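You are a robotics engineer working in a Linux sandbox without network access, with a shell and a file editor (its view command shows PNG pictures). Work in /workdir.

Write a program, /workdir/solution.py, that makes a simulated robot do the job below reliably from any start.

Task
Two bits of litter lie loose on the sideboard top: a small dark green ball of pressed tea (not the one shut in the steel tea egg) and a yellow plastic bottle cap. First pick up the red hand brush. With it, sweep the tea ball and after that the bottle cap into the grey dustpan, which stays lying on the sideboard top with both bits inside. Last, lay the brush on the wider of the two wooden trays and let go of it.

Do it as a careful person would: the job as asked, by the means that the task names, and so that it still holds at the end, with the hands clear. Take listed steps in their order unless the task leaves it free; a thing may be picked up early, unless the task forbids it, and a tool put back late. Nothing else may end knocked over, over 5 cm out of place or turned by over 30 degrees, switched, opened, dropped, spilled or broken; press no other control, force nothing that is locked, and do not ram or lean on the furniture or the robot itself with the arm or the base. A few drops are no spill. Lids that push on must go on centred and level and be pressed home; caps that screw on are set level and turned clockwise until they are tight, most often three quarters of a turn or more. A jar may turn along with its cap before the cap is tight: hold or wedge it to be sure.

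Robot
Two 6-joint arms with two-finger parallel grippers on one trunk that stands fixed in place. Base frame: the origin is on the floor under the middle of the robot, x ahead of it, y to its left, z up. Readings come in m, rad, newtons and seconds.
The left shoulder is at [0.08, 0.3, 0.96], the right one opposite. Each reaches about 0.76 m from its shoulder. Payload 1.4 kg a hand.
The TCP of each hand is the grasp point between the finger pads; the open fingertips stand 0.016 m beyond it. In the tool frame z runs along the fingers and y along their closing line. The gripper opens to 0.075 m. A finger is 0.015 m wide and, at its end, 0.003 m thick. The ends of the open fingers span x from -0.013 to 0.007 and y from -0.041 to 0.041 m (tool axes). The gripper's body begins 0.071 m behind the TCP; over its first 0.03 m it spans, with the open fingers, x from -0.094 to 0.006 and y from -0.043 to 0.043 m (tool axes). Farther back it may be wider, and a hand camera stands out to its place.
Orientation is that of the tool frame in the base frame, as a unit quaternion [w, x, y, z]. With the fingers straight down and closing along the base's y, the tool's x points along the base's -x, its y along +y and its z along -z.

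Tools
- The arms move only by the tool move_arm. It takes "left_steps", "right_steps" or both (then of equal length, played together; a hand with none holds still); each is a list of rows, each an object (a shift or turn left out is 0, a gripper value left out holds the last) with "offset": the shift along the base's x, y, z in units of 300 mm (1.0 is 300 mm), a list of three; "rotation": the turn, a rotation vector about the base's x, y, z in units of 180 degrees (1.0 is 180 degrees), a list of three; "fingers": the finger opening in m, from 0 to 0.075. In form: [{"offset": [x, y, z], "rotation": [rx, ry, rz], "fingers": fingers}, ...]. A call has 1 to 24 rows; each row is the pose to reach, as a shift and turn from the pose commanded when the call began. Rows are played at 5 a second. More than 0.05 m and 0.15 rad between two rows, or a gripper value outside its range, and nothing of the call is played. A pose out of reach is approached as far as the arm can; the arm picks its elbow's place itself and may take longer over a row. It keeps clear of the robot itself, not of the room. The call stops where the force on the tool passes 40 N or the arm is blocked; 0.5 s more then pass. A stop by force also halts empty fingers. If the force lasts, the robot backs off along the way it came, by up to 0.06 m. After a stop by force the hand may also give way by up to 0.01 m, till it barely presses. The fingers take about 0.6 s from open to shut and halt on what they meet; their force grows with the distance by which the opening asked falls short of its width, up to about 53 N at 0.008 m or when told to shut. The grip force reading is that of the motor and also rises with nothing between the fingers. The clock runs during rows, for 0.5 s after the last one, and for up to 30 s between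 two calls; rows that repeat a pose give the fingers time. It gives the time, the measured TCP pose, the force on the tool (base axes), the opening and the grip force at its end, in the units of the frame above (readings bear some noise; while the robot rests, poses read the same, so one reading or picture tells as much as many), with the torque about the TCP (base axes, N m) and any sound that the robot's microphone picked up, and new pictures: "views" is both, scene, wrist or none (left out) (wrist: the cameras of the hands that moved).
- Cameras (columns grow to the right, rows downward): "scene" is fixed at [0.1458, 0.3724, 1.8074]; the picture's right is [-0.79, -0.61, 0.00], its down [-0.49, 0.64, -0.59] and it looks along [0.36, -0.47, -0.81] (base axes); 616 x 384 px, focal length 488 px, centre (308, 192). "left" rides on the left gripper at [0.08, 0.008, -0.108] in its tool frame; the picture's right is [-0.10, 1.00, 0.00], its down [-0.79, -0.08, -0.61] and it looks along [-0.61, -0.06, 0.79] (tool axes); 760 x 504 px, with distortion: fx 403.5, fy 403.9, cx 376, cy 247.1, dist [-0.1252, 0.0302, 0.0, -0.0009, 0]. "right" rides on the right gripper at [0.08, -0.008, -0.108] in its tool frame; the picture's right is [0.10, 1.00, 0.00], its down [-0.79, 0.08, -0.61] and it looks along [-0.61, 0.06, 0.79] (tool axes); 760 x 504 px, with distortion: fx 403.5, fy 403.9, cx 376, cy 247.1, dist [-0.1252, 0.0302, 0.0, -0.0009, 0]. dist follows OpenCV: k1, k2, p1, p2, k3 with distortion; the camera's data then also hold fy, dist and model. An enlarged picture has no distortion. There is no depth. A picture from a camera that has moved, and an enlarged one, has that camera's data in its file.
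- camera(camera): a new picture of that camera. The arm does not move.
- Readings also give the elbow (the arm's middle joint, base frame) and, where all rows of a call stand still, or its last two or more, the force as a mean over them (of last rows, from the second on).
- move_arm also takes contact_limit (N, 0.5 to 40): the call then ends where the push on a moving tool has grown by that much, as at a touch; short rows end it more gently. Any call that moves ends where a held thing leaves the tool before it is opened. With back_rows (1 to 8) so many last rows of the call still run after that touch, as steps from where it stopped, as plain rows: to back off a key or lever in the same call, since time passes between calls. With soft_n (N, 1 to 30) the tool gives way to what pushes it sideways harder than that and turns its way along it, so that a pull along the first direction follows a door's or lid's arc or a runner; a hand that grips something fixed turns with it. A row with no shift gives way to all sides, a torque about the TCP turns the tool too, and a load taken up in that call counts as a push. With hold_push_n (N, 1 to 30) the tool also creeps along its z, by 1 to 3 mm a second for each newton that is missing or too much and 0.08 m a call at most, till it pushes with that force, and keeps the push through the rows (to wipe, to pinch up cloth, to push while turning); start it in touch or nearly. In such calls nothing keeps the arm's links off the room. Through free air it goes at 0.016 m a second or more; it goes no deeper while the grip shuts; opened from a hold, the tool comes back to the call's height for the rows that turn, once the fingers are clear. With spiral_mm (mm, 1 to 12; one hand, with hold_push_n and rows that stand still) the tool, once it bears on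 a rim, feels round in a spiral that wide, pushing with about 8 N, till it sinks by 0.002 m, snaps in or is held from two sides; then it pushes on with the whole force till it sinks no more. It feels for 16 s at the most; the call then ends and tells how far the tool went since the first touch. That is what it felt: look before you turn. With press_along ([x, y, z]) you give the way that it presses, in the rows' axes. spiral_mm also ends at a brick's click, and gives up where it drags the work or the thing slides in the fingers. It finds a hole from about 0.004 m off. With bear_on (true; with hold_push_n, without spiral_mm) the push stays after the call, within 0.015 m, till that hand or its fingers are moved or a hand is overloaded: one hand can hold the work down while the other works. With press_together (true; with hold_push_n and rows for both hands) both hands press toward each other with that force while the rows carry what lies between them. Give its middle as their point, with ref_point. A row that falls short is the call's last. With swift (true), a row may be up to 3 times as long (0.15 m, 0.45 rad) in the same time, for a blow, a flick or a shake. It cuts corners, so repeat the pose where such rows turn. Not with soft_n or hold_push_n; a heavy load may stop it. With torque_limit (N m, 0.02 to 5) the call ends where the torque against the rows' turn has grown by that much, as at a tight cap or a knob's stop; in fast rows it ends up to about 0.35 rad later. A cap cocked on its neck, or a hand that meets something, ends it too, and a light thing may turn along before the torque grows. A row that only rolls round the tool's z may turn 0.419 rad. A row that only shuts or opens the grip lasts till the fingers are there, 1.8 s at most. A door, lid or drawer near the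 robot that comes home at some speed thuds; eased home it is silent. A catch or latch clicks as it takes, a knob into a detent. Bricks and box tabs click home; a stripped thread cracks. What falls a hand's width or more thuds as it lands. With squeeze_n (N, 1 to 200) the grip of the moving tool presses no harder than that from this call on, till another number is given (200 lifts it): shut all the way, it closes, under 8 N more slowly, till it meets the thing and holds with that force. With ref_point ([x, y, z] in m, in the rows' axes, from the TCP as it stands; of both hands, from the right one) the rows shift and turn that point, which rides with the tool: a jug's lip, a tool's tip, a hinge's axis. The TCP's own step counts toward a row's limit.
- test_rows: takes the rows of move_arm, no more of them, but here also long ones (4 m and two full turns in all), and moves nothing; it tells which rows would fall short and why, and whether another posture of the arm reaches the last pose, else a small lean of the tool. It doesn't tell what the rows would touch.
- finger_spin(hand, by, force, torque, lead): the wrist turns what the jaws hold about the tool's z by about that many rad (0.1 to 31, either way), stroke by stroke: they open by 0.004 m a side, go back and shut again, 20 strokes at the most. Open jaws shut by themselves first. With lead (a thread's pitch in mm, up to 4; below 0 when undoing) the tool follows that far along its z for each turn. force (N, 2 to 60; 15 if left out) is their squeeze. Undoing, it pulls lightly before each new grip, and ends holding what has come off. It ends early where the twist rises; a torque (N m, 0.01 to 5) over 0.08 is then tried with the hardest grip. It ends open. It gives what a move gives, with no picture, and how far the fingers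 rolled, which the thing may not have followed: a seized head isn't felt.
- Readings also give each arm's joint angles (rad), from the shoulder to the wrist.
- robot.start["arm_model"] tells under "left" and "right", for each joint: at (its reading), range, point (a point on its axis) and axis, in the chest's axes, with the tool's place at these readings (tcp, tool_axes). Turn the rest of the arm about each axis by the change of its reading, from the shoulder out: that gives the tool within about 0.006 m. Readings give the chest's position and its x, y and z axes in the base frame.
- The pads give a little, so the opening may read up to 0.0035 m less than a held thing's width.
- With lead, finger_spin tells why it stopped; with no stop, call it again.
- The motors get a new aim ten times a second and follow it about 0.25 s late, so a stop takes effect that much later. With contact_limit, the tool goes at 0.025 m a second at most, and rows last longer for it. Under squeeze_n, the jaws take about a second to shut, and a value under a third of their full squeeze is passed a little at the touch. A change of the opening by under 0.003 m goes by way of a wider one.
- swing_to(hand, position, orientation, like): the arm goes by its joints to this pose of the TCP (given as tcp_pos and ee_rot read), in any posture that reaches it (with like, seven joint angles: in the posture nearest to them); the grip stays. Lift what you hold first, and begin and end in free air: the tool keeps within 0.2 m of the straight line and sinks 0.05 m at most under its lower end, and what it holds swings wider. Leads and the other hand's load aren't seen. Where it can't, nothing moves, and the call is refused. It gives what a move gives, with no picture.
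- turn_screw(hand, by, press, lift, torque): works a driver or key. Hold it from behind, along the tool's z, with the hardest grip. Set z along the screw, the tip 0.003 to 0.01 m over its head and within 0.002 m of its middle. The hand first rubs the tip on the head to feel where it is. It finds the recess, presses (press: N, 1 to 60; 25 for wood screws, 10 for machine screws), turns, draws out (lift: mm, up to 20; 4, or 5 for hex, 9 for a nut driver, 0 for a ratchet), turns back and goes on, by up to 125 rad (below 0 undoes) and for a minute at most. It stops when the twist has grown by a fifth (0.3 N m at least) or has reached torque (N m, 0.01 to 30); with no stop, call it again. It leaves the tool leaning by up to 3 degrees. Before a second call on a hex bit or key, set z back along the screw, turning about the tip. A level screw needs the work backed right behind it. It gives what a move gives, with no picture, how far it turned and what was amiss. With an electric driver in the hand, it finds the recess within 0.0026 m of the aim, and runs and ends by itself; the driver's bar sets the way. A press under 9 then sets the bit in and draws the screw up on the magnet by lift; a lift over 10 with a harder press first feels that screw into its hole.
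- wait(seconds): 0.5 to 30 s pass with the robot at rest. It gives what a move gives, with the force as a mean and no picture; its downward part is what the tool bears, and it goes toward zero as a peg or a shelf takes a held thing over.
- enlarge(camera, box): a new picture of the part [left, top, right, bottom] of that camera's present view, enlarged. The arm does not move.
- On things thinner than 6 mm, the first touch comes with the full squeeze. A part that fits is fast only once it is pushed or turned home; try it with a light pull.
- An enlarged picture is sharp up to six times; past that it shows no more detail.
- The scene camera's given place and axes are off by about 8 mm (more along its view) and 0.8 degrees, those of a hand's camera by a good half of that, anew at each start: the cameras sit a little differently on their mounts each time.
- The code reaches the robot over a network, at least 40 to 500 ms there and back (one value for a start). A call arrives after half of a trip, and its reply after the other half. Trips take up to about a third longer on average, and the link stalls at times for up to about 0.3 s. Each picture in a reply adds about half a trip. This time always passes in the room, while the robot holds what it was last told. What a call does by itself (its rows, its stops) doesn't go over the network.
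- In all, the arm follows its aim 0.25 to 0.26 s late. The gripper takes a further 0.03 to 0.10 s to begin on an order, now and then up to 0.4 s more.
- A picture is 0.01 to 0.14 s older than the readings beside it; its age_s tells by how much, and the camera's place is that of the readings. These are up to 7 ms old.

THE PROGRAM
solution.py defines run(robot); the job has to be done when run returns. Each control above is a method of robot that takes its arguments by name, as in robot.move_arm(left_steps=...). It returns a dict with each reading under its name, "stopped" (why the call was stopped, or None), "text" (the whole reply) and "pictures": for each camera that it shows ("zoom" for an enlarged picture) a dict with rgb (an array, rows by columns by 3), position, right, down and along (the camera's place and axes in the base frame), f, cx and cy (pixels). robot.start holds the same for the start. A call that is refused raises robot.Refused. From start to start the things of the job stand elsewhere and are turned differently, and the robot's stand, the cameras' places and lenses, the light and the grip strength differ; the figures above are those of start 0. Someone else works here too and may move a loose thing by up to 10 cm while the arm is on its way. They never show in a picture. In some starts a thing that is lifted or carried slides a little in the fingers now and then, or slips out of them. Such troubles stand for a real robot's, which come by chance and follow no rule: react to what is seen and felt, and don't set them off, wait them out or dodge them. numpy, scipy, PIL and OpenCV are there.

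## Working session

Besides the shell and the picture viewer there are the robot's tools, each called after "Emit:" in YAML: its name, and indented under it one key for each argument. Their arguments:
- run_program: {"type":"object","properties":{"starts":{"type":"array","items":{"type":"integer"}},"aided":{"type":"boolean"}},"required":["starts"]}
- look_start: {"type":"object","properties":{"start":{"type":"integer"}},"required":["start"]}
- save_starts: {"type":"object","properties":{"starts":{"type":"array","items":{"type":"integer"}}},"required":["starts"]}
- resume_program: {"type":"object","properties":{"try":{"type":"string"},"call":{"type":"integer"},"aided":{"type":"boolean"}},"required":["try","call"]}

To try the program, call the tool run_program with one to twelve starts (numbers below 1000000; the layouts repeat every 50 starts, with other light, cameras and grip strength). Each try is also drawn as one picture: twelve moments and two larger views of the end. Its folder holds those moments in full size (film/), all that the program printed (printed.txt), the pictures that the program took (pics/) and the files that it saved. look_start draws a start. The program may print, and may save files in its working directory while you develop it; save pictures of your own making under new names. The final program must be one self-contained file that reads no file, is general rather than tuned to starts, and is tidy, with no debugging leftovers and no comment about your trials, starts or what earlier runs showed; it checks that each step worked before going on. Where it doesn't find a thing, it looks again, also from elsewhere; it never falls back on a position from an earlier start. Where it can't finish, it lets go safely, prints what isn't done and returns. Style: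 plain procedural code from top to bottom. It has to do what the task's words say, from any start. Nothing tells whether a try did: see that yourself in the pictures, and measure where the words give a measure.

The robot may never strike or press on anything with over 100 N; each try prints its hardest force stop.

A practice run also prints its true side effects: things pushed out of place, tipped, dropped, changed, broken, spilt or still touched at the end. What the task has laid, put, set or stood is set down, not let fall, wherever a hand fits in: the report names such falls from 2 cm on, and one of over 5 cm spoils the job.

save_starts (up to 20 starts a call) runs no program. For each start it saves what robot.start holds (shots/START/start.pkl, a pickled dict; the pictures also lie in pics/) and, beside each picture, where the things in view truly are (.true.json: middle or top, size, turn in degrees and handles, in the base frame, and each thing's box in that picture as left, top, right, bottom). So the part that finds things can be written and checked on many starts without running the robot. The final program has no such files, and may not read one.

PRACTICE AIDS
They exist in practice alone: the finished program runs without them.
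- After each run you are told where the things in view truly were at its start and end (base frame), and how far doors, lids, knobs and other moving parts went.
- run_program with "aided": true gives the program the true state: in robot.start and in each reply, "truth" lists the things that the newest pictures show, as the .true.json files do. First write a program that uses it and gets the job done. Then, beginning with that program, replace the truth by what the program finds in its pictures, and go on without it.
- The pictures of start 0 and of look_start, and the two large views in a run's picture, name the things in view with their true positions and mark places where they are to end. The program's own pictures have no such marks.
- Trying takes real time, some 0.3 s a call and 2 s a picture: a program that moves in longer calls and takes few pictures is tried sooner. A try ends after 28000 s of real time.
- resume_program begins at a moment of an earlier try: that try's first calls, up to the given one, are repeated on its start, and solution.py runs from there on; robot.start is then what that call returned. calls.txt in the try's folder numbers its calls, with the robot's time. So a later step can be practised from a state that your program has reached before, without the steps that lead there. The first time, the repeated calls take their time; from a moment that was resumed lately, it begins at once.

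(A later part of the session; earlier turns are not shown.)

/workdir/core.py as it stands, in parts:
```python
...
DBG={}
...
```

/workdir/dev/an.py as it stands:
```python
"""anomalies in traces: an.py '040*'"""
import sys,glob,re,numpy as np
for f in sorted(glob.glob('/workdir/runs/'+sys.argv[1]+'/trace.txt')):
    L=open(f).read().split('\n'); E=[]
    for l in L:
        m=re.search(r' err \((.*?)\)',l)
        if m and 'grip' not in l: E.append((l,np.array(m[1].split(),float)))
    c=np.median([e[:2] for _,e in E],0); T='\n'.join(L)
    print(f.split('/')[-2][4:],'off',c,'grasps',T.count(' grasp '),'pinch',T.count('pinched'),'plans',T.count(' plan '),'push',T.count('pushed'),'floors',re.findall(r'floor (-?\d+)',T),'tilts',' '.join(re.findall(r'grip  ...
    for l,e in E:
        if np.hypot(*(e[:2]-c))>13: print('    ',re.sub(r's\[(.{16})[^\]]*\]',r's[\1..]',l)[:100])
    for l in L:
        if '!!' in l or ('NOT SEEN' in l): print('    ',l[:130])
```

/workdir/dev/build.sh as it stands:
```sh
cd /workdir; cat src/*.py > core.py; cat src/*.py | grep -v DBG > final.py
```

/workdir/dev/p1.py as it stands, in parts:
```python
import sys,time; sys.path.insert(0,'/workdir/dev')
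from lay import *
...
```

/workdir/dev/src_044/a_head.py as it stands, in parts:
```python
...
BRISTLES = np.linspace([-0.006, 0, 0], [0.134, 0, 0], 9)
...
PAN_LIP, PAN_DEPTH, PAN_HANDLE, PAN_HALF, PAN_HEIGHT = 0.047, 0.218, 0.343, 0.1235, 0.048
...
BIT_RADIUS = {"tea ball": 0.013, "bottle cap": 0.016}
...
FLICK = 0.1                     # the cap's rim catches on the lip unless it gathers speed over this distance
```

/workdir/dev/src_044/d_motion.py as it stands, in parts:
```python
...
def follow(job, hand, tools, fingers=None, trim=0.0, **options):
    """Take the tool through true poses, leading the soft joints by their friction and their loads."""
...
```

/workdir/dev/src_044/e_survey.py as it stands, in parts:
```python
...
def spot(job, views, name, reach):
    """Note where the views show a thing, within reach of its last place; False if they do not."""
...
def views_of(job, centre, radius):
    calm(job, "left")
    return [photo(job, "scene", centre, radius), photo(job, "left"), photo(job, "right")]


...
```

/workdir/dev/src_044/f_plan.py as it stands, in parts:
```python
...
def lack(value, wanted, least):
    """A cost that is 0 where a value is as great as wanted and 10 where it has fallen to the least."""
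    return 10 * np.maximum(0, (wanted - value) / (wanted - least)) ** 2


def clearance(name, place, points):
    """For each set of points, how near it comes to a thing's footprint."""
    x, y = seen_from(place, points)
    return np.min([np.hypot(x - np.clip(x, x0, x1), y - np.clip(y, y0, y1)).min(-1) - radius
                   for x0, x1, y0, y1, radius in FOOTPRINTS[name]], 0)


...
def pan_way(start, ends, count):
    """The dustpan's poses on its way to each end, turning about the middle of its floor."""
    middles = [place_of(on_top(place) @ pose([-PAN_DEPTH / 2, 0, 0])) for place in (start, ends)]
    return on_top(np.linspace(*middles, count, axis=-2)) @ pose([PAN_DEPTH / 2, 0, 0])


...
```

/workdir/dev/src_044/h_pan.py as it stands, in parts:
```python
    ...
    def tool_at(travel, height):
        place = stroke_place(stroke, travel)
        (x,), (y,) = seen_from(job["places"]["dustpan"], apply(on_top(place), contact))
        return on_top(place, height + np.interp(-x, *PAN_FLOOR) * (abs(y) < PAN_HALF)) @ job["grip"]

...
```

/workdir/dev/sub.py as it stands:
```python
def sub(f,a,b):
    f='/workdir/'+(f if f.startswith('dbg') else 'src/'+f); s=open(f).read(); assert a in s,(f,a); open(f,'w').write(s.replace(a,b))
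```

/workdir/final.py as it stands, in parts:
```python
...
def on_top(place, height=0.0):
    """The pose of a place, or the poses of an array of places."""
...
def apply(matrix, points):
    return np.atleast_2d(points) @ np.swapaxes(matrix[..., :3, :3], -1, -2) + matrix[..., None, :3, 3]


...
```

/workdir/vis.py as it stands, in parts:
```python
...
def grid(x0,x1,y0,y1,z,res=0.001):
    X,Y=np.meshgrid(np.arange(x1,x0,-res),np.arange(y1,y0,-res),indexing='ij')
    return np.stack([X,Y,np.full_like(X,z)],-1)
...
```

Emit:
run_program:
  starts: [2001,2003,2006,2010,2015,2017,2018,2019,2021,2022,2033,2035]
  aided: true

```text
start 2001: the program ran to its end; ended at 373 s after 271 calls; force stops 0; side effects: none; picture: runs/045_start2001/film.png
truly, at the start (base frame, m): hand brush middle [0.488, 0.214, 0.889], turned -90.0 degrees; pressed tea nugget middle [0.483, 0.021, 0.859], turned 38.0 degrees; dustpan middle [0.527, -0.32, 0.882], turned 91.0 degrees; lid middle [0.52, -0.07, 0.856], turned -90.0 degrees; wide wooden tray middle [0.718, 0.208, 0.859], turned 90.0 degrees; far left sideboard drawer middle [0.537, 0.144, 0.715], slid to 0.0 (shut 0.0, open 0.32); middle left sideboard drawer middle [0.537, -0.339, 0.715], slid to 0.0 (shut 0.0, open 0.32)
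truly, at the end (base frame, m): hand brush middle [0.683, 0.217, 0.897], turned -45.0 degrees; pressed tea nugget middle [0.463, -0.275, 0.863], turned 50.0 degrees; dustpan middle [0.526, -0.32, 0.882], turned 91.0 degrees; lid middle [0.506, -0.304, 0.86], turned -49.0 degrees; wide wooden tray middle [0.718, 0.208, 0.859], turned 91.0 degrees; narrow wooden tray middle [0.802, -0.157, 0.859], turned -105.0 degrees; glass middle [0.898, -0.374, 0.893], turned -90.0 degrees
truly, parts that move: far left sideboard drawer slides from 0 (shut) to 320 (open) mm: 0 at the start, 0 to 0 on the way, 0 at the end; middle left sideboard drawer slides from 0 (shut) to 320 (open) mm: 0 at the start, 0 to 0 on the way, 0 at the end
Done.

start 2003: the program ran to its end; ended at 380 s after 284 calls; force stops 0; side effects: none; picture: runs/045_start2003/film.png
truly, at the start (base frame, m): hand brush middle [0.479, 0.097, 0.889], turned -58.0 degrees; pressed tea nugget middle [0.643, -0.078, 0.859], turned -154.0 degrees; dustpan middle [0.602, -0.351, 0.882], turned 89.0 degrees; lid middle [0.57, -0.07, 0.856], turned -90.0 degrees; wide wooden tray middle [0.704, 0.238, 0.859], turned 101.0 degrees; middle left sideboard drawer middle [0.587, -0.339, 0.715], slid to 0.0 (shut 0.0, open 0.32); far left sideboard drawer middle [0.587, 0.144, 0.715], slid to 0.0 (shut 0.0, open 0.32)
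truly, at the end (base frame, m): hand brush middle [0.678, 0.25, 0.897], turned -47.0 degrees; pressed tea nugget middle [0.608, -0.32, 0.862], turned -115.0 degrees; dustpan middle [0.602, -0.347, 0.882], turned 90.0 degrees; lid middle [0.576, -0.288, 0.86], turned -73.0 degrees; wide wooden tray middle [0.704, 0.238, 0.859], turned 101.0 degrees; narrow wooden tray middle [0.852, -0.157, 0.859], turned -105.0 degrees; glass middle [0.948, -0.374, 0.893], turned -90.0 degrees; empty tea wrapper middle [0.879, -0.131, 0.862], its own corners [[0.849, -0.119, 0.858], [0.856, -0.17, 0.862], [0.925, -0.152, 0.87], [0.909, -0.088, 0.861]], 100% lying open
truly, parts that move: middle left sideboard drawer slides from 0 (shut) to 320 (open) mm: 0 at the start, 0 to 0 on the way, 0 at the end; far left sideboard drawer slides from 0 (shut) to 320 (open) mm: 0 at the start, 0 to 0 on the way, 0 at the end
Done.

start 2006: the program ran to its end; ended at 390 s after 279 calls; force stops 0; side effects: none; picture: runs/045_start2006/film.png
truly, at the start (base frame, m): hand brush middle [0.474, 0.158, 0.889], turned 94.0 degrees; pressed tea nugget middle [0.603, -0.007, 0.859], turned 93.0 degrees; dustpan middle [0.59, -0.308, 0.882], turned 90.0 degrees; lid middle [0.52, -0.07, 0.856], turned -90.0 degrees; wide wooden tray middle [0.741, 0.221, 0.859], turned -55.0 degrees; middle left sideboard drawer middle [0.537, -0.339, 0.715], slid to 0.0 (shut 0.0, open 0.32); far left sideboard drawer middle [0.537, 0.144, 0.715], slid to 0.0 (shut 0.0, open 0.32); narrow wooden tray middle [0.802, -0.157, 0.859], turned -105.0 degrees
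truly, at the end (base frame, m): hand brush middle [0.724, 0.228, 0.897], turned -37.0 degrees; pressed tea nugget middle [0.531, -0.254, 0.863], turned 92.0 degrees; dustpan middle [0.591, -0.311, 0.882], turned 90.0 degrees; lid middle [0.56, -0.259, 0.86], turned -65.0 degrees; wide wooden tray middle [0.741, 0.221, 0.859], turned -55.0 degrees; narrow wooden tray middle [0.802, -0.157, 0.859], turned -105.0 degrees; glass middle [0.898, -0.374, 0.893], turned -90.0 degrees; empty tea wrapper middle [0.829, -0.131, 0.862], its own corners [[0.799, -0.119, 0.858], [0.806, -0.17, 0.862], [0.875, -0.152, 0.87], [0.859, -0.088, 0.861]], 100% lying open; torn wrapper scrap middle [0.809, -0.095, 0.86], its own corners [[0.812, -0.107, 0.858], [0.793, -0.099, 0.858], [0.805, -0.092, 0.861], [0.822, -0.082, 0.858]], 100% lying open
truly, parts that move: middle left sideboard drawer slides from 0 (shut) to 320 (open) mm: 0 at the start, 0 to 0 on the way, 0 at the end; far left sideboard drawer slides from 0 (shut) to 320 (open) mm: 0 at the start, 0 to 0 on the way, 0 at the end
Done.

start 2010: the program ran to its end; ended at 435 s after 286 calls; force stops 0; side effects: none; picture: runs/045_start2010/film.png
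truly, at the start (base frame, m): hand brush middle [0.456, 0.161, 0.889], turned 75.0 degrees; pressed tea nugget middle [0.609, -0.132, 0.859], turned -74.0 degrees; dustpan middle [0.571, -0.372, 0.882], turned 99.0 degrees; lid middle [0.57, -0.07, 0.856], turned -90.0 degrees; wide wooden tray middle [0.71, 0.185, 0.859], turned -101.0 degrees; middle left sideboard drawer middle [0.587, -0.339, 0.715], slid to 0.0 (shut 0.0, open 0.32); far left sideboard drawer middle [0.587, 0.144, 0.715], slid to 0.0 (shut 0.0, open 0.32)
truly, at the end (base frame, m): hand brush middle [0.669, 0.185, 0.897], turned 31.0 degrees; pressed tea nugget middle [0.484, -0.329, 0.863], turned -27.0 degrees; dustpan middle [0.572, -0.37, 0.882], turned 98.0 degrees; lid middle [0.534, -0.331, 0.86], turned -57.0 degrees; wide wooden tray middle [0.71, 0.185, 0.859], turned -101.0 degrees; glass middle [0.948, -0.374, 0.893], turned -90.0 degrees; narrow wooden tray middle [0.852, -0.157, 0.859], turned -105.0 degrees
truly, parts that move: middle left sideboard drawer slides from 0 (shut) to 320 (open) mm: 0 at the start, 0 to 0 on the way, 0 at the end; far left sideboard drawer slides from 0 (shut) to 320 (open) mm: 0 at the start, 0 to 0 on the way, 0 at the end
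Done.

start 2015: the program ran to its end; ended at 393 s after 295 calls; force stops 0; side effects: none; picture: runs/045_start2015/film.png
truly, at the start (base frame, m): hand brush middle [0.396, 0.181, 0.889], turned 81.0 degrees; pressed tea nugget middle [0.468, 0.002, 0.859], turned -130.0 degrees; dustpan middle [0.59, -0.308, 0.882], turned 90.0 degrees; lid middle [0.52, -0.07, 0.856], turned -90.0 degrees; wide wooden tray middle [0.721, 0.234, 0.859], turned -45.0 degrees; middle left sideboard drawer middle [0.537, -0.339, 0.715], slid to 0.0 (shut 0.0, open 0.32); far left sideboard drawer middle [0.537, 0.144, 0.715], slid to 0.0 (shut 0.0, open 0.32); narrow wooden tray middle [0.802, -0.157, 0.859], turned -105.0 degrees
truly, at the end (base frame, m): hand brush middle [0.706, 0.243, 0.897], turned -35.0 degrees; pressed tea nugget middle [0.529, -0.257, 0.863], turned -153.0 degrees; dustpan middle [0.588, -0.307, 0.882], turned 90.0 degrees; lid middle [0.606, -0.258, 0.86], turned -93.0 degrees; wide wooden tray middle [0.721, 0.234, 0.859], turned -45.0 degrees; narrow wooden tray middle [0.802, -0.157, 0.859], turned -105.0 degrees; glass middle [0.898, -0.374, 0.893], turned -90.0 degrees; empty tea wrapper middle [0.829, -0.131, 0.862], its own corners [[0.799, -0.119, 0.858], [0.806, -0.17, 0.862], [0.875, -0.152, 0.87], [0.859, -0.088, 0.861]], 100% lying open; torn wrapper scrap middle [0.809, -0.095, 0.86], its own corners [[0.812, -0.107, 0.858], [0.793, -0.099, 0.858], [0.805, -0.092, 0.861], [0.822, -0.082, 0.858]], 100% lying open
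truly, parts that move: middle left sideboard drawer slides from 0 (shut) to 320 (open) mm: 0 at the start, 0 to 0 on the way, 0 at the end; far left sideboard drawer slides from 0 (shut) to 320 (open) mm: 0 at the start, 0 to 0 on the way, 0 at the end
Done.

start 2017: the program ran to its end; ended at 394 s after 300 calls; force stops 0; side effects: none; picture: runs/045_start2017/film.png
truly, at the start (base frame, m): hand brush middle [0.459, 0.141, 0.889], turned 79.0 degrees; pressed tea nugget middle [0.668, 0.013, 0.859], turned 159.0 degrees; dustpan middle [0.605, -0.339, 0.882], turned 92.0 degrees; lid middle [0.57, -0.07, 0.856], turned -90.0 degrees; wide wooden tray middle [0.726, 0.274, 0.859], turned 69.0 degrees; middle left sideboard drawer middle [0.587, -0.339, 0.715], slid to 0.0 (shut 0.0, open 0.32); far left sideboard drawer middle [0.587, 0.144, 0.715], slid to 0.0 (shut 0.0, open 0.32)
truly, at the end (base frame, m): hand brush middle [0.696, 0.265, 0.897], turned 32.0 degrees; pressed tea nugget middle [0.552, -0.305, 0.862], turned 118.0 degrees; dustpan middle [0.606, -0.339, 0.882], turned 93.0 degrees; lid middle [0.583, -0.283, 0.86], turned -82.0 degrees; wide wooden tray middle [0.726, 0.274, 0.859], turned 69.0 degrees; narrow wooden tray middle [0.852, -0.157, 0.859], turned -105.0 degrees; glass middle [0.948, -0.374, 0.893], turned -90.0 degrees; empty tea wrapper middle [0.879, -0.131, 0.862], its own corners [[0.849, -0.119, 0.858], [0.856, -0.17, 0.862], [0.925, -0.152, 0.87], [0.909, -0.088, 0.861]], 100% lying open; torn wrapper scrap middle [0.859, -0.095, 0.86], its own corners [[0.862, -0.107, 0.858], [0.843, -0.099, 0.858], [0.855, -0.092, 0.861], [0.872, -0.082, 0.858]], 100% lying open
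truly, parts that move: middle left sideboard drawer slides from 0 (shut) to 320 (open) mm: 0 at the start, 0 to 0 on the way, 0 at the end; far left sideboard drawer slides from 0 (shut) to 320 (open) mm: 0 at the start, 0 to 0 on the way, 0 at the end
Done.

start 2018: the program ran to its end; ended at 458 s after 258 calls; force stops 0; side effects: none; picture: runs/045_start2018/film.png
truly, at the start (base frame, m): hand brush middle [0.407, 0.219, 0.889], turned -77.0 degrees; pressed tea nugget middle [0.461, 0.012, 0.859], turned 123.0 degrees; dustpan middle [0.59, -0.258, 0.882], turned 90.0 degrees; lid middle [0.52, -0.02, 0.856], turned -90.0 degrees; wide wooden tray middle [0.705, 0.277, 0.859], turned 23.0 degrees; far left sideboard drawer middle [0.537, 0.194, 0.715], slid to 0.0 (shut 0.0, open 0.32); middle left sideboard drawer middle [0.537, -0.289, 0.715], slid to 0.0 (shut 0.0, open 0.32); narrow wooden tray middle [0.802, -0.107, 0.859], turned -105.0 degrees
truly, at the end (base frame, m): hand brush middle [0.695, 0.269, 0.897], turned 25.0 degrees; pressed tea nugget middle [0.526, -0.204, 0.863], turned 117.0 degrees; dustpan middle [0.589, -0.257, 0.882], turned 91.0 degrees; lid middle [0.577, -0.211, 0.86], turned -45.0 degrees; wide wooden tray middle [0.705, 0.277, 0.859], turned 23.0 degrees; narrow wooden tray middle [0.802, -0.107, 0.859], turned -105.0 degrees; glass middle [0.898, -0.324, 0.893], turned -90.0 degrees; empty tea wrapper middle [0.829, -0.081, 0.862], its own corners [[0.799, -0.069, 0.858], [0.806, -0.12, 0.862], [0.875, -0.102, 0.87], [0.859, -0.038, 0.861]], 100% lying open; torn wrapper scrap middle [0.809, -0.045, 0.86], its own corners [[0.812, -0.057, 0.858], [0.793, -0.049, 0.858], [0.805,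 -0.042, 0.861], [0.822, -0.032, 0.858]], 100% lying open
truly, parts that move: far left sideboard drawer slides from 0 (shut) to 320 (open) mm: 0 at the start, 0 to 0 on the way, 0 at the end; middle left sideboard drawer slides from 0 (shut) to 320 (open) mm: 0 at the start, 0 to 0 on the way, 0 at the end
Done.

start 2019: the program ran to its end; ended at 417 s after 306 calls; force stops 0; side effects: none; picture: runs/045_start2019/film.png
truly, at the start (base frame, m): hand brush middle [0.488, 0.299, 0.889], turned -82.0 degrees; pressed tea nugget middle [0.703, -0.003, 0.859], turned -53.0 degrees; dustpan middle [0.64, -0.308, 0.882], turned 90.0 degrees; lid middle [0.57, -0.07, 0.856], turned -90.0 degrees; wide wooden tray middle [0.739, 0.283, 0.859], turned -91.0 degrees; middle left sideboard drawer middle [0.587, -0.339, 0.715], slid to 0.0 (shut 0.0, open 0.32)
truly, at the end (base frame, m): hand brush middle [0.692, 0.289, 0.897], turned -43.0 degrees; pressed tea nugget middle [0.627, -0.262, 0.863], turned -37.0 degrees; dustpan middle [0.64, -0.307, 0.882], turned 91.0 degrees; lid middle [0.597, -0.251, 0.86], turned -115.0 degrees; wide wooden tray middle [0.739, 0.283, 0.859], turned -91.0 degrees; narrow wooden tray middle [0.852, -0.157, 0.859], turned -105.0 degrees; glass middle [0.948, -0.374, 0.893], turned -90.0 degrees; empty tea wrapper middle [0.879, -0.131, 0.862], its own corners [[0.849, -0.119, 0.858], [0.856, -0.17, 0.862], [0.925, -0.152, 0.87], [0.909, -0.088, 0.861]], 100% lying open; torn wrapper scrap middle [0.859, -0.095, 0.86], its own corners [[0.862, -0.107, 0.858], [0.843, -0.099, 0.858], [0.855, -0.092, 0.861], [0.872, -0.082, 0.858]], 100% lying open
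truly, parts that move: middle left sideboard drawer slides from 0 (shut) to 320 (open) mm: 0 at the start, 0 to 0 on the way, 0 at the end; far left sideboard drawer slides from 0 (shut) to 320 (open) mm: 0 at the start, 0 to 0 on the way, 0 at the end
Done.

start 2021: the program ran to its end; ended at 351 s after 265 calls; force stops 0; side effects: none; picture: runs/045_start2021/film.png
truly, at the start (base frame, m): hand brush middle [0.346, -0.016, 0.889], turned 96.0 degrees; pressed tea nugget middle [0.617, -0.075, 0.859], turned -87.0 degrees; dustpan middle [0.54, -0.308, 0.882], turned 90.0 degrees; lid middle [0.47, -0.07, 0.856], turned -90.0 degrees; wide wooden tray middle [0.612, 0.203, 0.859], turned -152.0 degrees; far left sideboard drawer middle [0.487, 0.144, 0.715], slid to 0.0 (shut 0.0, open 0.32); middle left sideboard drawer middle [0.487, -0.339, 0.715], slid to 0.0 (shut 0.0, open 0.32)
truly, at the end (base frame, m): hand brush middle [0.601, 0.192, 0.897], turned 28.0 degrees; pressed tea nugget middle [0.499, -0.295, 0.863], turned -75.0 degrees; dustpan middle [0.471, -0.338, 0.882], turned 88.0 degrees; lid middle [0.434, -0.282, 0.86], turned -78.0 degrees; wide wooden tray middle [0.612, 0.203, 0.859], turned -152.0 degrees; narrow wooden tray middle [0.752, -0.157, 0.859], turned -105.0 degrees
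truly, parts that move: far left sideboard drawer slides from 0 (shut) to 320 (open) mm: 0 at the start, 0 to 0 on the way, 0 at the end; middle left sideboard drawer slides from 0 (shut) to 320 (open) mm: 0 at the start, 0 to 0 on the way, 0 at the end
Done.

start 2022: the program ran to its end; ended at 554 s after 342 calls; force stops 0; side effects: none; picture: runs/045_start2022/film.png
truly, at the start (base frame, m): hand brush middle [0.41, 0.255, 0.889], turned -92.0 degrees; pressed tea nugget middle [0.408, -0.054, 0.859], turned -24.0 degrees; dustpan middle [0.435, -0.272, 0.882], turned 0.0 degrees; lid middle [0.47, -0.07, 0.856], turned -90.0 degrees; wide wooden tray middle [0.625, 0.283, 0.859], turned 88.0 degrees; narrow wooden tray middle [0.752, -0.157, 0.859], turned -105.0 degrees; torn wrapper scrap middle [0.759, -0.095, 0.86], its own corners [[0.762, -0.107, 0.858], [0.743, -0.099, 0.858], [0.755, -0.092, 0.861], [0.772, -0.082, 0.858]], 100% lying open; empty tea wrapper middle [0.779, -0.131, 0.862], its own corners [[0.749, -0.119, 0.858], [0.756, -0.17, 0.862], [0.825, -0.152, 0.87], [0.809, -0.088, 0.861]], 100% lying open; glass middle [0.848, -0.374, 0.893], turned -90.0 degrees
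truly, at the end (base frame, m): hand brush middle [0.605, 0.27, 0.897], turned 59.0 degrees; pressed tea nugget middle [0.485, -0.214, 0.863], turned -100.0 degrees; dustpan middle [0.431, -0.27, 0.882], turned 0.0 degrees; lid middle [0.479, -0.246, 0.86], turned -171.0 degrees; wide wooden tray middle [0.625, 0.283, 0.859], turned 88.0 degrees; narrow wooden tray middle [0.752, -0.157, 0.859], turned -105.0 degrees; torn wrapper scrap middle [0.759, -0.095, 0.86], its own corners [[0.762, -0.107, 0.858], [0.743, -0.099, 0.858], [0.755, -0.092, 0.861], [0.772, -0.082, 0.858]], 100% lying open; empty tea wrapper middle [0.779, -0.131, 0.862], its own corners [[0.749, -0.119, 0.858], [0.756, -0.17, 0.862], [0.825, -0.152, 0.87], [0.809, -0.088, 0.861]], 100% lying open
truly, parts that move: far left sideboard drawer slides from 0 (shut) to 320 (open) mm: 0 at the start, 0 to 0 on the way, 0 at the end; middle left sideboard drawer slides from 0 (shut) to 320 (open) mm: 0 at the start, 0 to 0 on the way, 0 at the end
Done.

start 2033: the program ran to its end; ended at 364 s after 258 calls; force stops 0; side effects: none; picture: runs/045_start2033/film.png
truly, at the start (base frame, m): hand brush middle [0.492, 0.211, 0.889], turned -83.0 degrees; pressed tea nugget middle [0.674, 0.005, 0.859], turned 12.0 degrees; dustpan middle [0.64, -0.258, 0.882], turned 90.0 degrees; lid middle [0.57, -0.02, 0.856], turned -90.0 degrees; wide wooden tray middle [0.716, 0.183, 0.859], turned -172.0 degrees; middle left sideboard drawer middle [0.587, -0.289, 0.715], slid to 0.0 (shut 0.0, open 0.32); far left sideboard drawer middle [0.587, 0.194, 0.715], slid to 0.0 (shut 0.0, open 0.32)
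truly, at the end (base frame, m): hand brush middle [0.702, 0.18, 0.897], turned 9.0 degrees; pressed tea nugget middle [0.513, -0.264, 0.863], turned 1.0 degrees; dustpan middle [0.564, -0.321, 0.882], turned 89.0 degrees; lid middle [0.544, -0.266, 0.86], turned -105.0 degrees; wide wooden tray middle [0.716, 0.183, 0.859], turned -172.0 degrees
truly, parts that move: middle left sideboard drawer slides from 0 (shut) to 320 (open) mm: 0 at the start, 0 to 0 on the way, 0 at the end; far left sideboard drawer slides from 0 (shut) to 320 (open) mm: 0 at the start, 0 to 0 on the way, 0 at the end
Done.

start 2035: the program ran to its end; ended at 356 s after 264 calls; force stops 0; side effects: none; picture: runs/045_start2035/film.png
truly, at the start (base frame, m): hand brush middle [0.449, 0.191, 0.889], turned -89.0 degrees; pressed tea nugget middle [0.584, -0.011, 0.859], turned 162.0 degrees; dustpan middle [0.579, -0.407, 0.882], turned 95.0 degrees; lid middle [0.57, -0.12, 0.856], turned -90.0 degrees; wide wooden tray middle [0.739, 0.237, 0.859], turned -129.0 degrees; middle left sideboard drawer middle [0.587, -0.389, 0.715], slid to 0.0 (shut 0.0, open 0.32); far left sideboard drawer middle [0.587, 0.094, 0.715], slid to 0.0 (shut 0.0, open 0.32)
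truly, at the end (base frame, m): hand brush middle [0.72, 0.232, 0.897], turned 26.0 degrees; pressed tea nugget middle [0.579, -0.42, 0.862], turned -131.0 degrees; dustpan middle [0.579, -0.406, 0.882], turned 95.0 degrees; lid middle [0.553, -0.366, 0.86], turned -86.0 degrees; wide wooden tray middle [0.739, 0.237, 0.859], turned -129.0 degrees; narrow wooden tray middle [0.852, -0.207, 0.859], turned -105.0 degrees; glass middle [0.948, -0.424, 0.893], turned -90.0 degrees
truly, parts that move: middle left sideboard drawer slides from 0 (shut) to 320 (open) mm: 0 at the start, 0 to 0 on the way, 0 at the end; far left sideboard drawer slides from 0 (shut) to 320 (open) mm: 0 at the start, 0 to 0 on the way, 0 at the end
Done.
```

```bash
cd /workdir; python dev/an.py '045*' | cut -c1-220; for s in 2021 2033; do grep -n "dustpan" runs/045_start$s/trace.txt | head -6 | cut -c1-60; done
```

```text
start2001 off [ -2. -10.] grasps 1 pinch 1 plans 3 push 3 floors ['4', '0', '0'] tilts 38 37 38 38 44 time 372 cpu 96
     187  tea ball (445 -216 0) s[ 0. 99. 99.] err..]
     191  tea ball (465 -248 0) s[ 1. 99. 99.] err..]
     228  tea ball (496 -297 0) s[ 2. 97. 96.] err..]
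start2003 off [-8. -1.] grasps 1 pinch 1 plans 4 push 4 floors ['0', '-1', '-2', '-1'] tilts 38 38 38 38 38 38 time 379 cpu 102
start2006 off [-5.5  2. ] grasps 2 pinch 1 plans 3 push 3 floors ['-2', '-3', '-2'] tilts 26 26 38 38 43 43 49 time 389 cpu 112
start2010 off [0.5 2. ] grasps 2 pinch 1 plans 3 push 3 floors ['0', '0', '0'] tilts 17 18 38 39 39 38 39 time 433 cpu 106
     176  tea ball (508 -272 0) s[95. 97. 95.] err..]
start2015 off [0.  2.5] grasps 2 pinch 1 plans 3 push 3 floors ['4', '0', '-2'] tilts 18 18 38 38 38 38 38 time 392 cpu 106
start2017 off [2. 2.] grasps 2 pinch 1 plans 3 push 3 floors ['0', '0', '0'] tilts -17 -17 37 37 37 37 37 time 394 cpu 108
start2018 off [-8. -3.] grasps 1 pinch 1 plans 3 push 3 floors ['5', '0', '6'] tilts 38 37 38 38 41 time 456 cpu 97
start2019 off [-1. -1.] grasps 1 pinch 1 plans 4 push 4 floors ['0', '-2', '-1', '0'] tilts 38 42 43 43 43 55 time 416 cpu 101
     197  tea ball (639 -218 0) s[18. 85. 99.] err..]
     201  tea ball (639 -217 0) s[12. 87. 99.] err..]
     228  tea ball (639 -216 0) s[17. 83. 97.] err..]
     263  tea ball (596 -194 0) s[  4.  97. 100.] ..]
start2021 off [5. 1.] grasps 2 pinch 2 plans 2 push 2 floors ['-1', '0'] tilts 26 26 37 37 37 37 time 351 cpu 104
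start2022 off [-6. -1.] grasps 1 pinch 1 plans 5 push 5 floors ['0', '0', '0', '0', '0'] tilts 37 37 38 37 37 37 38 time 552 cpu 109
     276  bottle cap (519 -78 0) s[ 3. 97.  0.] err..]
start2033 off [-1. -3.] grasps 1 pinch 2 plans 3 push 3 floors ['-2', '0', '-1'] tilts 38 37 37 37 37 time 363 cpu 99
start2035 off [7. 2.] grasps 1 pinch 1 plans 3 push 3 floors ['0', '-2', '-5'] tilts 37 37 37 46 51 time 355 cpu 99
3: 51  dustpan (544 -136 91) s[ 3. 49. 16. 38. 35.  3. 14. 1
22:115   dustpan (547 -136 90) s[49.  0.  3.] err (7 0 0) ti
23:121   dustpan (477 -162 90) s[44.  0. 28.] err (3 0 1) ti
26:125   dustpan (479 -162 89) s[45.  0. 28.] err (5 0 0) ti
27:131   dustpan (480 -163 89) s[50.  0. 38.] err (6 0 0) ti
28:138   dustpan (479 -165 89) s[51.  0. 25.] err (5 -1 0) t
3: 51  dustpan (640 -89 90) s[ 5. 36. 14. 35. 33. 19. 23. 19
13: 78   dustpan (641 -89 90) s[35. 10.  0.] err (1 -3 0) ti
14: 84   dustpan (566 -154 88) s[29.  8. 24.] err (-4 -3 0) 
17: 88   dustpan (566 -153 88) s[28.  8. 24.] err (-4 -2 0) 
18: 94   dustpan (568 -154 88) s[34.  9. 31.] err (-2 -2 0) 
19:101   dustpan (568 -154 88) s[31.  9. 25.] err (-2 -2 0) 
```

View /workdir/runs/045_start2019/film.png

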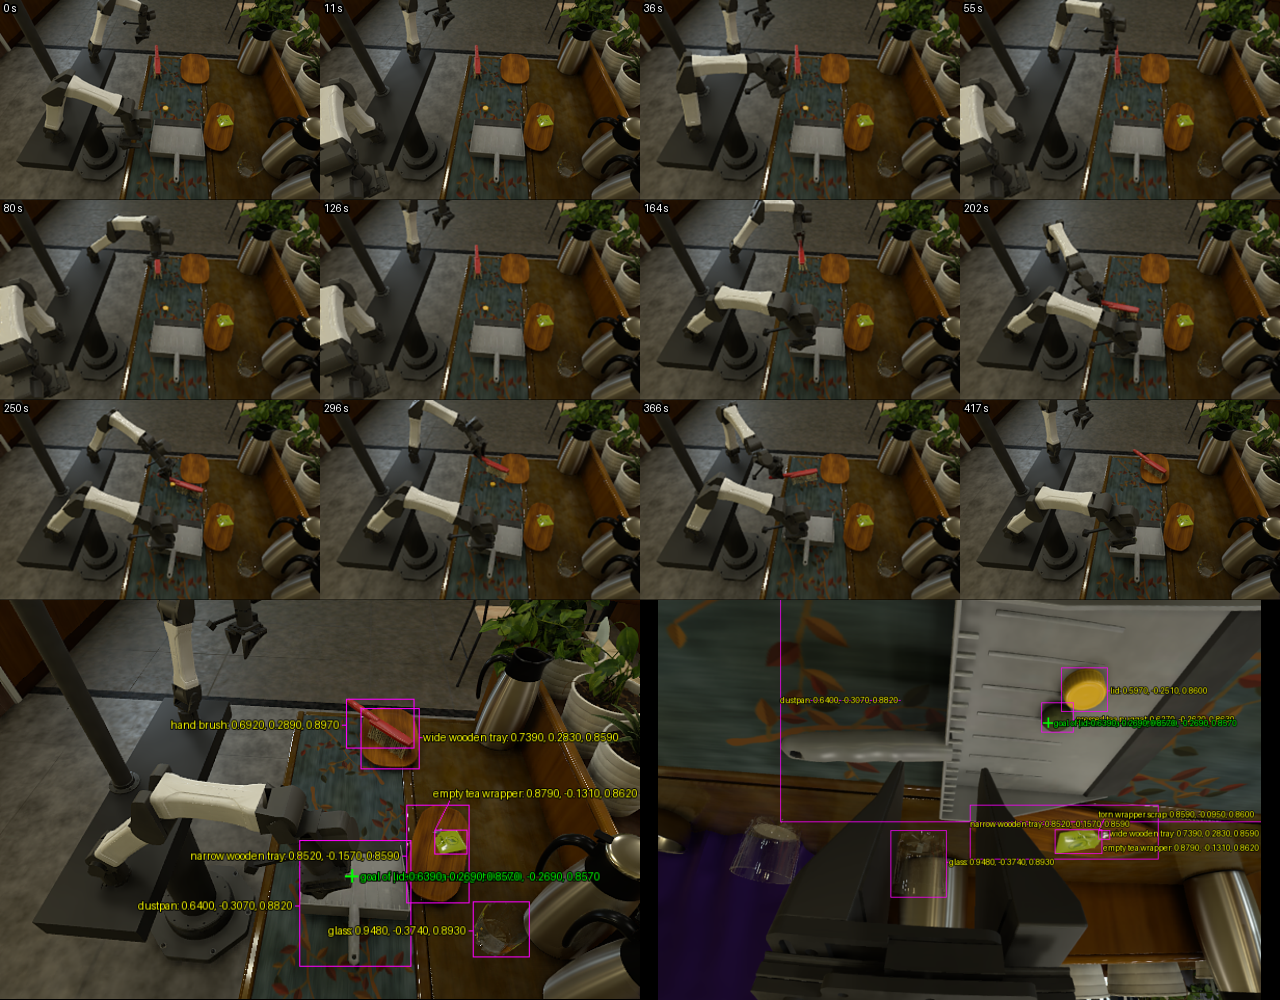

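```bash
cd /workdir; grep -h "187  tea\|228  tea" runs/045_start2001/trace.txt; grep "tea ball" runs/045_start2001/trace.txt | tail -1; sh dev/build.sh; python - <<'E'
import ast,collections,re
s=open('final.py').read(); t=ast.parse(s)
loads=collections.Counter(n.id for n in ast.walk(t) if isinstance(n,ast.Name) and isinstance(n.ctx,ast.Load))
for n in t.body:
    names=[n.name] if isinstance(n,(ast.FunctionDef,ast.ClassDef)) else [m.id for m in ast.walk(n) if isinstance(m,ast.Name) and isinstance(m.ctx,ast.Store)]
    for m in names:
        if not loads[m]: print('unused top',m)
for f in ast.walk(t):
    if isinstance(f,ast.FunctionDef):
        L={n.id for n in ast.walk(f) if isinstance(n,ast.Name) and isinstance(n.ctx,ast.Load)}
        for m in {n.id for n in ast.walk(f) if isinstance(n,ast.Name) and isinstance(n.ctx,ast.Store)}|{a.arg for a in f.args.args}:
            if m not in L and m!='_': print('unused',f.name,m)
print(len(s.split('\n')),'lines; longest',max(map(len,s.split('\n'))),'over 120:',sum(len(l)>120 for l in s.split('\n')))
print(re.findall(r'.*(?:DBG|truth|open\(|pickle|import ).*',s))
E
awk 'length>120 {print FILENAME":"FNR": "$0}' src/*.py | grep -v DBG
```

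```text
187  tea ball (445 -216 0) s[ 0. 99. 99.] err (5 2 0) tilt0 f4 pan [-97.  50.]
228  tea ball (496 -297 0) s[ 2. 97. 96.] err (19 -46 0) tilt0 f4 pan [-154.   30.]
271 tea ball (462 -280 0) s[ 2.  0. 99.] err (-1 -5 0) tilt0 f4 pan [-121.   59.]
unused top run
1275 lines; longest 137 over 120: 23
['import cv2', 'import numpy as np', 'from scipy.optimize import least_squares', 'from scipy.spatial.transform import Rotation']
src/a_head.py:64: FOOTPRINTS = {"tea ball": [(0, 0, 0, 0, BIT_RADIUS["tea ball"])], "bottle cap": [(0, 0, 0, 0, BIT_RADIUS["bottle cap"])],
src/c_vision.py:40:     scores *= (np.linalg.norm(grid[..., :2] - centre[:2], axis=-1) < reach) & (abs(grid[..., 0] - front_edge - 0.2) < 0.195)
src/c_vision.py:78:     foot = [(0, PAN_HALF, 0), (-PAN_DEPTH, PAN_HALF, 0), (-PAN_DEPTH, -PAN_HALF, 0), (0, -PAN_HALF, 0), (0, PAN_HALF, 0)]
src/c_vision.py:106:         scores = sum(np.maximum(cv2.filter2D(image, -1, kernel, borderType=cv2.BORDER_CONSTANT), 0) ** 2 for image in above)
src/c_vision.py:121:                       for y, z in ((half - 0.004, low), (half, low + 0.004), (half, high - 0.004), (half - 0.004, high))])
src/c_vision.py:142:     lines = [line[:, 0] for line in cv2.findContours(red, cv2.RETR_EXTERNAL, cv2.CHAIN_APPROX_NONE)[0] if cv2.contourArea(line) > 150]
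src/c_vision.py:164:                                             project(view, view["camera"], apply(guess, part))) for part in (head, handle))
src/d_motion.py:69:     """Poses that ease from start to end, turning by yaw, lean and tilt while a point of the tool frame goes straight."""
src/e_survey.py:90:             hop(job, "left", on_top([x, y, yaw], 0.08) @ (handle_grip(0, 0, 0.4) if job["grip"] is None else job["grip"]))
src/e_survey.py:91:         middles = [apply(on_top(job["places"].get(name, (0.55, 0, 0))), [-0.14 * (name == "dustpan"), 0, 0])[0] for name in names]
src/e_survey.py:93:         radius = max(np.linalg.norm(middle - centre) + (0.14 if name in BIT_RADIUS else 0.25) for name, middle in zip(names, middles))
src/e_survey.py:95:         names = [name for name in names if not spot(job, views, name, 0.15 * (count + 1) if name in job["places"] else 0.55)]
src/f_plan.py:121:             total += lack(last[:, 4] - depth, FLICK, 0.8 * FLICK) + lack(-abs(last[:, 3] - BRISTLES[:, 0].mean()), 0, -0.045)
src/f_plan.py:165:     """A free place to stand the brush at, from which it can be taken for sweeping, and the best grip to get it there."""
src/f_plan.py:182:     plans = [(*search(lambda places: cost(places, grip), (0.3, 0.65), (-0.1, 0.36), (-1.8, 1.3)), grip) for grip in grips]
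src/f_plan.py:193:         inward = -clearance("wide tray", tray, apply(ends[:, 0], [BRISTLES[0], BRISTLES[-1], [-0.142, 0, 0]])[:, :, None])
src/f_plan.py:206:     pinches = [hand_pose([-PAN_DEPTH, y, PAN_HEIGHT - 0.01], -np.pi / 2, tilt) for y in (0.06, 0.085, -0.06) for tilt in (0.4, 0.6, 0.2)]
src/g_brush.py:50:     if not spot(job, views_of(job, brush[:2, 3], 0.25), "brush", 0.15) or abs(apply(job["brush"] - brush, ends)).max() > 0.02:
src/g_brush.py:96:     """Get the brush into the sweeping grip. If it has fallen or is out of reach for that, stand it anew with another."""
src/h_pan.py:41:     follow(job, "right", pan_way(job["places"]["dustpan"], pan, 3 + int(np.linalg.norm(way * [100, 100, 25]))) @ job["pinch"])
src/h_pan.py:51:         if np.linalg.norm((job["places"]["dustpan"] - job.get("pan home", job["places"]["dustpan"])) * [1, 1, 0.17]) < 0.03:
src/h_pan.py:74:         creep(job, "left", [tool_at(travel, floor) for travel in np.linspace(start, end, 2 + int(abs(end - start) / 0.009))[1:]])
src/h_pan.py:81:     floor = np.clip(apply(brush_in_hand(job) - job["aim"]["left"] @ np.linalg.inv(job["grip"]), contact)[0, 2], -0.01, 0.008)
```

```bash
cd /workdir; cp final.py dev/final_045.py; cat > /tmp/e.py <<'E'
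import sys; sys.path.insert(0,'/workdir/dev')
from sub import sub
def brk(f,a,b,n): sub(f,a+' '+b,a+'\n'+' '*n+b)
brk('a_head.py','BIT_RADIUS["tea ball"])],','"bottle cap": [(0',14)
sub('c_vision.py','scores *= (np.linalg.norm(grid[..., :2] - centre[:2], axis=-1) < reach) & (abs(grid[..., 0] - front_edge - 0.2) < 0.195)',
    'scores *= ((np.linalg.norm(grid[..., :2] - centre[:2], axis=-1) < reach)\n               & (abs(grid[..., 0] - front_edge - 0.2) < 0.195))')
brk('c_vision.py','(-PAN_DEPTH, -PAN_HALF, 0),','(0, -PAN_HALF, 0)',12)
brk('c_vision.py','cv2.BORDER_CONSTANT), 0) ** 2','for image in above',21)
brk('c_vision.py','(half, low + 0.004),','(half, high - 0.004)',35)
brk('c_vision.py','cv2.CHAIN_APPROX_NONE)[0]','if cv2.contourArea',13)
brk('c_vision.py','apply(guess, part)))','for part in (head, handle)',36)
sub('d_motion.py','Poses that ease from start to end, turning by yaw, lean and tilt while a point of the tool frame goes straight.','Poses that ease from start to end, turning by yaw, lean and tilt while a point of the tool goes straight.')
brk('e_survey.py','on_top([x, y, yaw], 0.08)','@ (handle_grip',16)
brk('e_survey.py','(name == "dustpan"), 0, 0])[0]','for name in names',19)
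brk('e_survey.py','(0.14 if name in BIT_RADIUS else 0.25)','for name, middle',21)
brk('e_survey.py','names = [name for name in names','if not spot(job, views, name, 0.15 *',17)
sub('f_plan.py','total += lack(last[:, 4] - depth, FLICK, 0.8 * FLICK) + lack(-abs(last[:, 3] - BRISTLES[:, 0].mean()), 0, -0.045)',
    'total += (lack(last[:, 4] - depth, FLICK, 0.8 * FLICK)\n                      + lack(-abs(last[:, 3] - BRISTLES[:, 0].mean()), 0, -0.045))')
sub('f_plan.py','A free place to stand the brush at, from which it can be taken for sweeping, and the best grip to get it there.','A free place from which the brush can be taken for sweeping, and the best grip to stand it there with.')
brk('f_plan.py','(-1.8, 1.3)), grip)','for grip in grips',13)
brk('f_plan.py','inward = -clearance("wide tray", tray,','apply(ends',28)
brk('f_plan.py','-np.pi / 2, tilt)','for y in (0.06',15)
sub('g_brush.py','if not spot(job, views_of(job, brush[:2, 3], 0.25), "brush", 0.15) or abs(apply(job["brush"] - brush, ends)).max() > 0.02:',
    'if (not spot(job, views_of(job, brush[:2, 3], 0.25), "brush", 0.15)\n            or abs(apply(job["brush"] - brush, ends)).max() > 0.02):')
sub('g_brush.py','Get the brush into the sweeping grip. If it has fallen or is out of reach for that, stand it anew with another.','Get the brush into the sweeping grip. If it has fallen or is out of reach for that, stand it anew first.')
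brk('h_pan.py','follow(job, "right",','pan_way(',11)
sub('h_pan.py','if np.linalg.norm((job["places"]["dustpan"] - job.get("pan home", job["places"]["dustpan"])) * [1, 1, 0.17]) < 0.03:',
    'if np.linalg.norm((job["places"]["dustpan"] - job.get("pan home", job["places"]["dustpan"]))\n                          * [1, 1, 0.17]) < 0.03:')
brk('h_pan.py','[tool_at(travel, floor)','for travel in np.linspace',28)
brk('h_pan.py','contact)[0, 2],','-0.01, 0.008)',20)
E
python /tmp/e.py; sh dev/build.sh; python - <<'E'
import ast
def norm(f):
    t=ast.parse(open(f).read())
    for n in ast.walk(t):
        if isinstance(n,(ast.FunctionDef,ast.Module,ast.ClassDef)) and ast.get_docstring(n): n.body[0].value.value=''
    return ast.dump(t)
print('same code:',norm('/workdir/final.py')==norm('/workdir/dev/final_045.py'))
E
awk 'length>120' final.py | wc -l; grep -n "#" final.py | grep -v "# -----" | cut -c1-170; cp final.py solution.py; cp final.py dev/final_046.py; python -c "import solution; print('imports')"
```

```text
same code: True
0
13:TOP = 0.85                      # height of the sideboard top
15:# The arms.
21:STIFFNESS = np.array([100, 100, 100, 13, 13, 13])               # N m / rad
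23:SAG = np.array([0, 0.0006, 0.0003, 0.004, 0.003, 0])            # rad / N m, unseen by the motors
26:# Expected size of the errors: the scene camera's mount, then for each arm its joint offsets,
27:# the mount of its foot and the mount of its camera.
32:# Where to look: circles (centre, radius) to enlarge, and hand poses (x, y, height, yaw, tilt, lean).
43:# The brush, from the point of the top under its middle, with x toward its head. Its red parts
44:# are given by cross-sections (x, half width, bottom, top).
50:FALLEN_ROLL, FALLEN_HEIGHT = 1.55, 0.017        # how it rests when it has fallen on its side
52:SWEEP_GRIP = (-0.075, 0.0, 0.65)                # x on the handle, yaw and tilt of the hand
54:# The dustpan, from the middle of its lip's edge, with x out of its mouth.
56:PAN_FLOOR = ([-0.01, 0.045, 0.09], [0, 0.006, 0.004])          # depths into it, and heights there
57:PAN_YAWS = (0.7, 1.8)           # the ways its mouth may face for the left hand to sweep into it
59:TRAYS = {"wide tray": (0.15, 0.094), "narrow tray": (0.15, 0.07)}       # half length, half width
63:# What each thing covers of the top, as rounded boxes (x from, x to, y from, y to, radius).
70:PUSH_GAP = 0.022                # from the brush's axis to the middle of the bit that it pushes
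71:RUN_UP = 0.025                  # the brush comes down this far before it meets a bit
72:INSIDE = 0.075                  # bits are swept at least this far past the lip's edge
73:SKEW = {"tea ball": 0.45, "bottle cap": 0.2}    # how far from square a stroke may cross the lip
74:FLICK = 0.1                     # the cap's rim catches on the lip unless it gathers speed over this distance
imports
```

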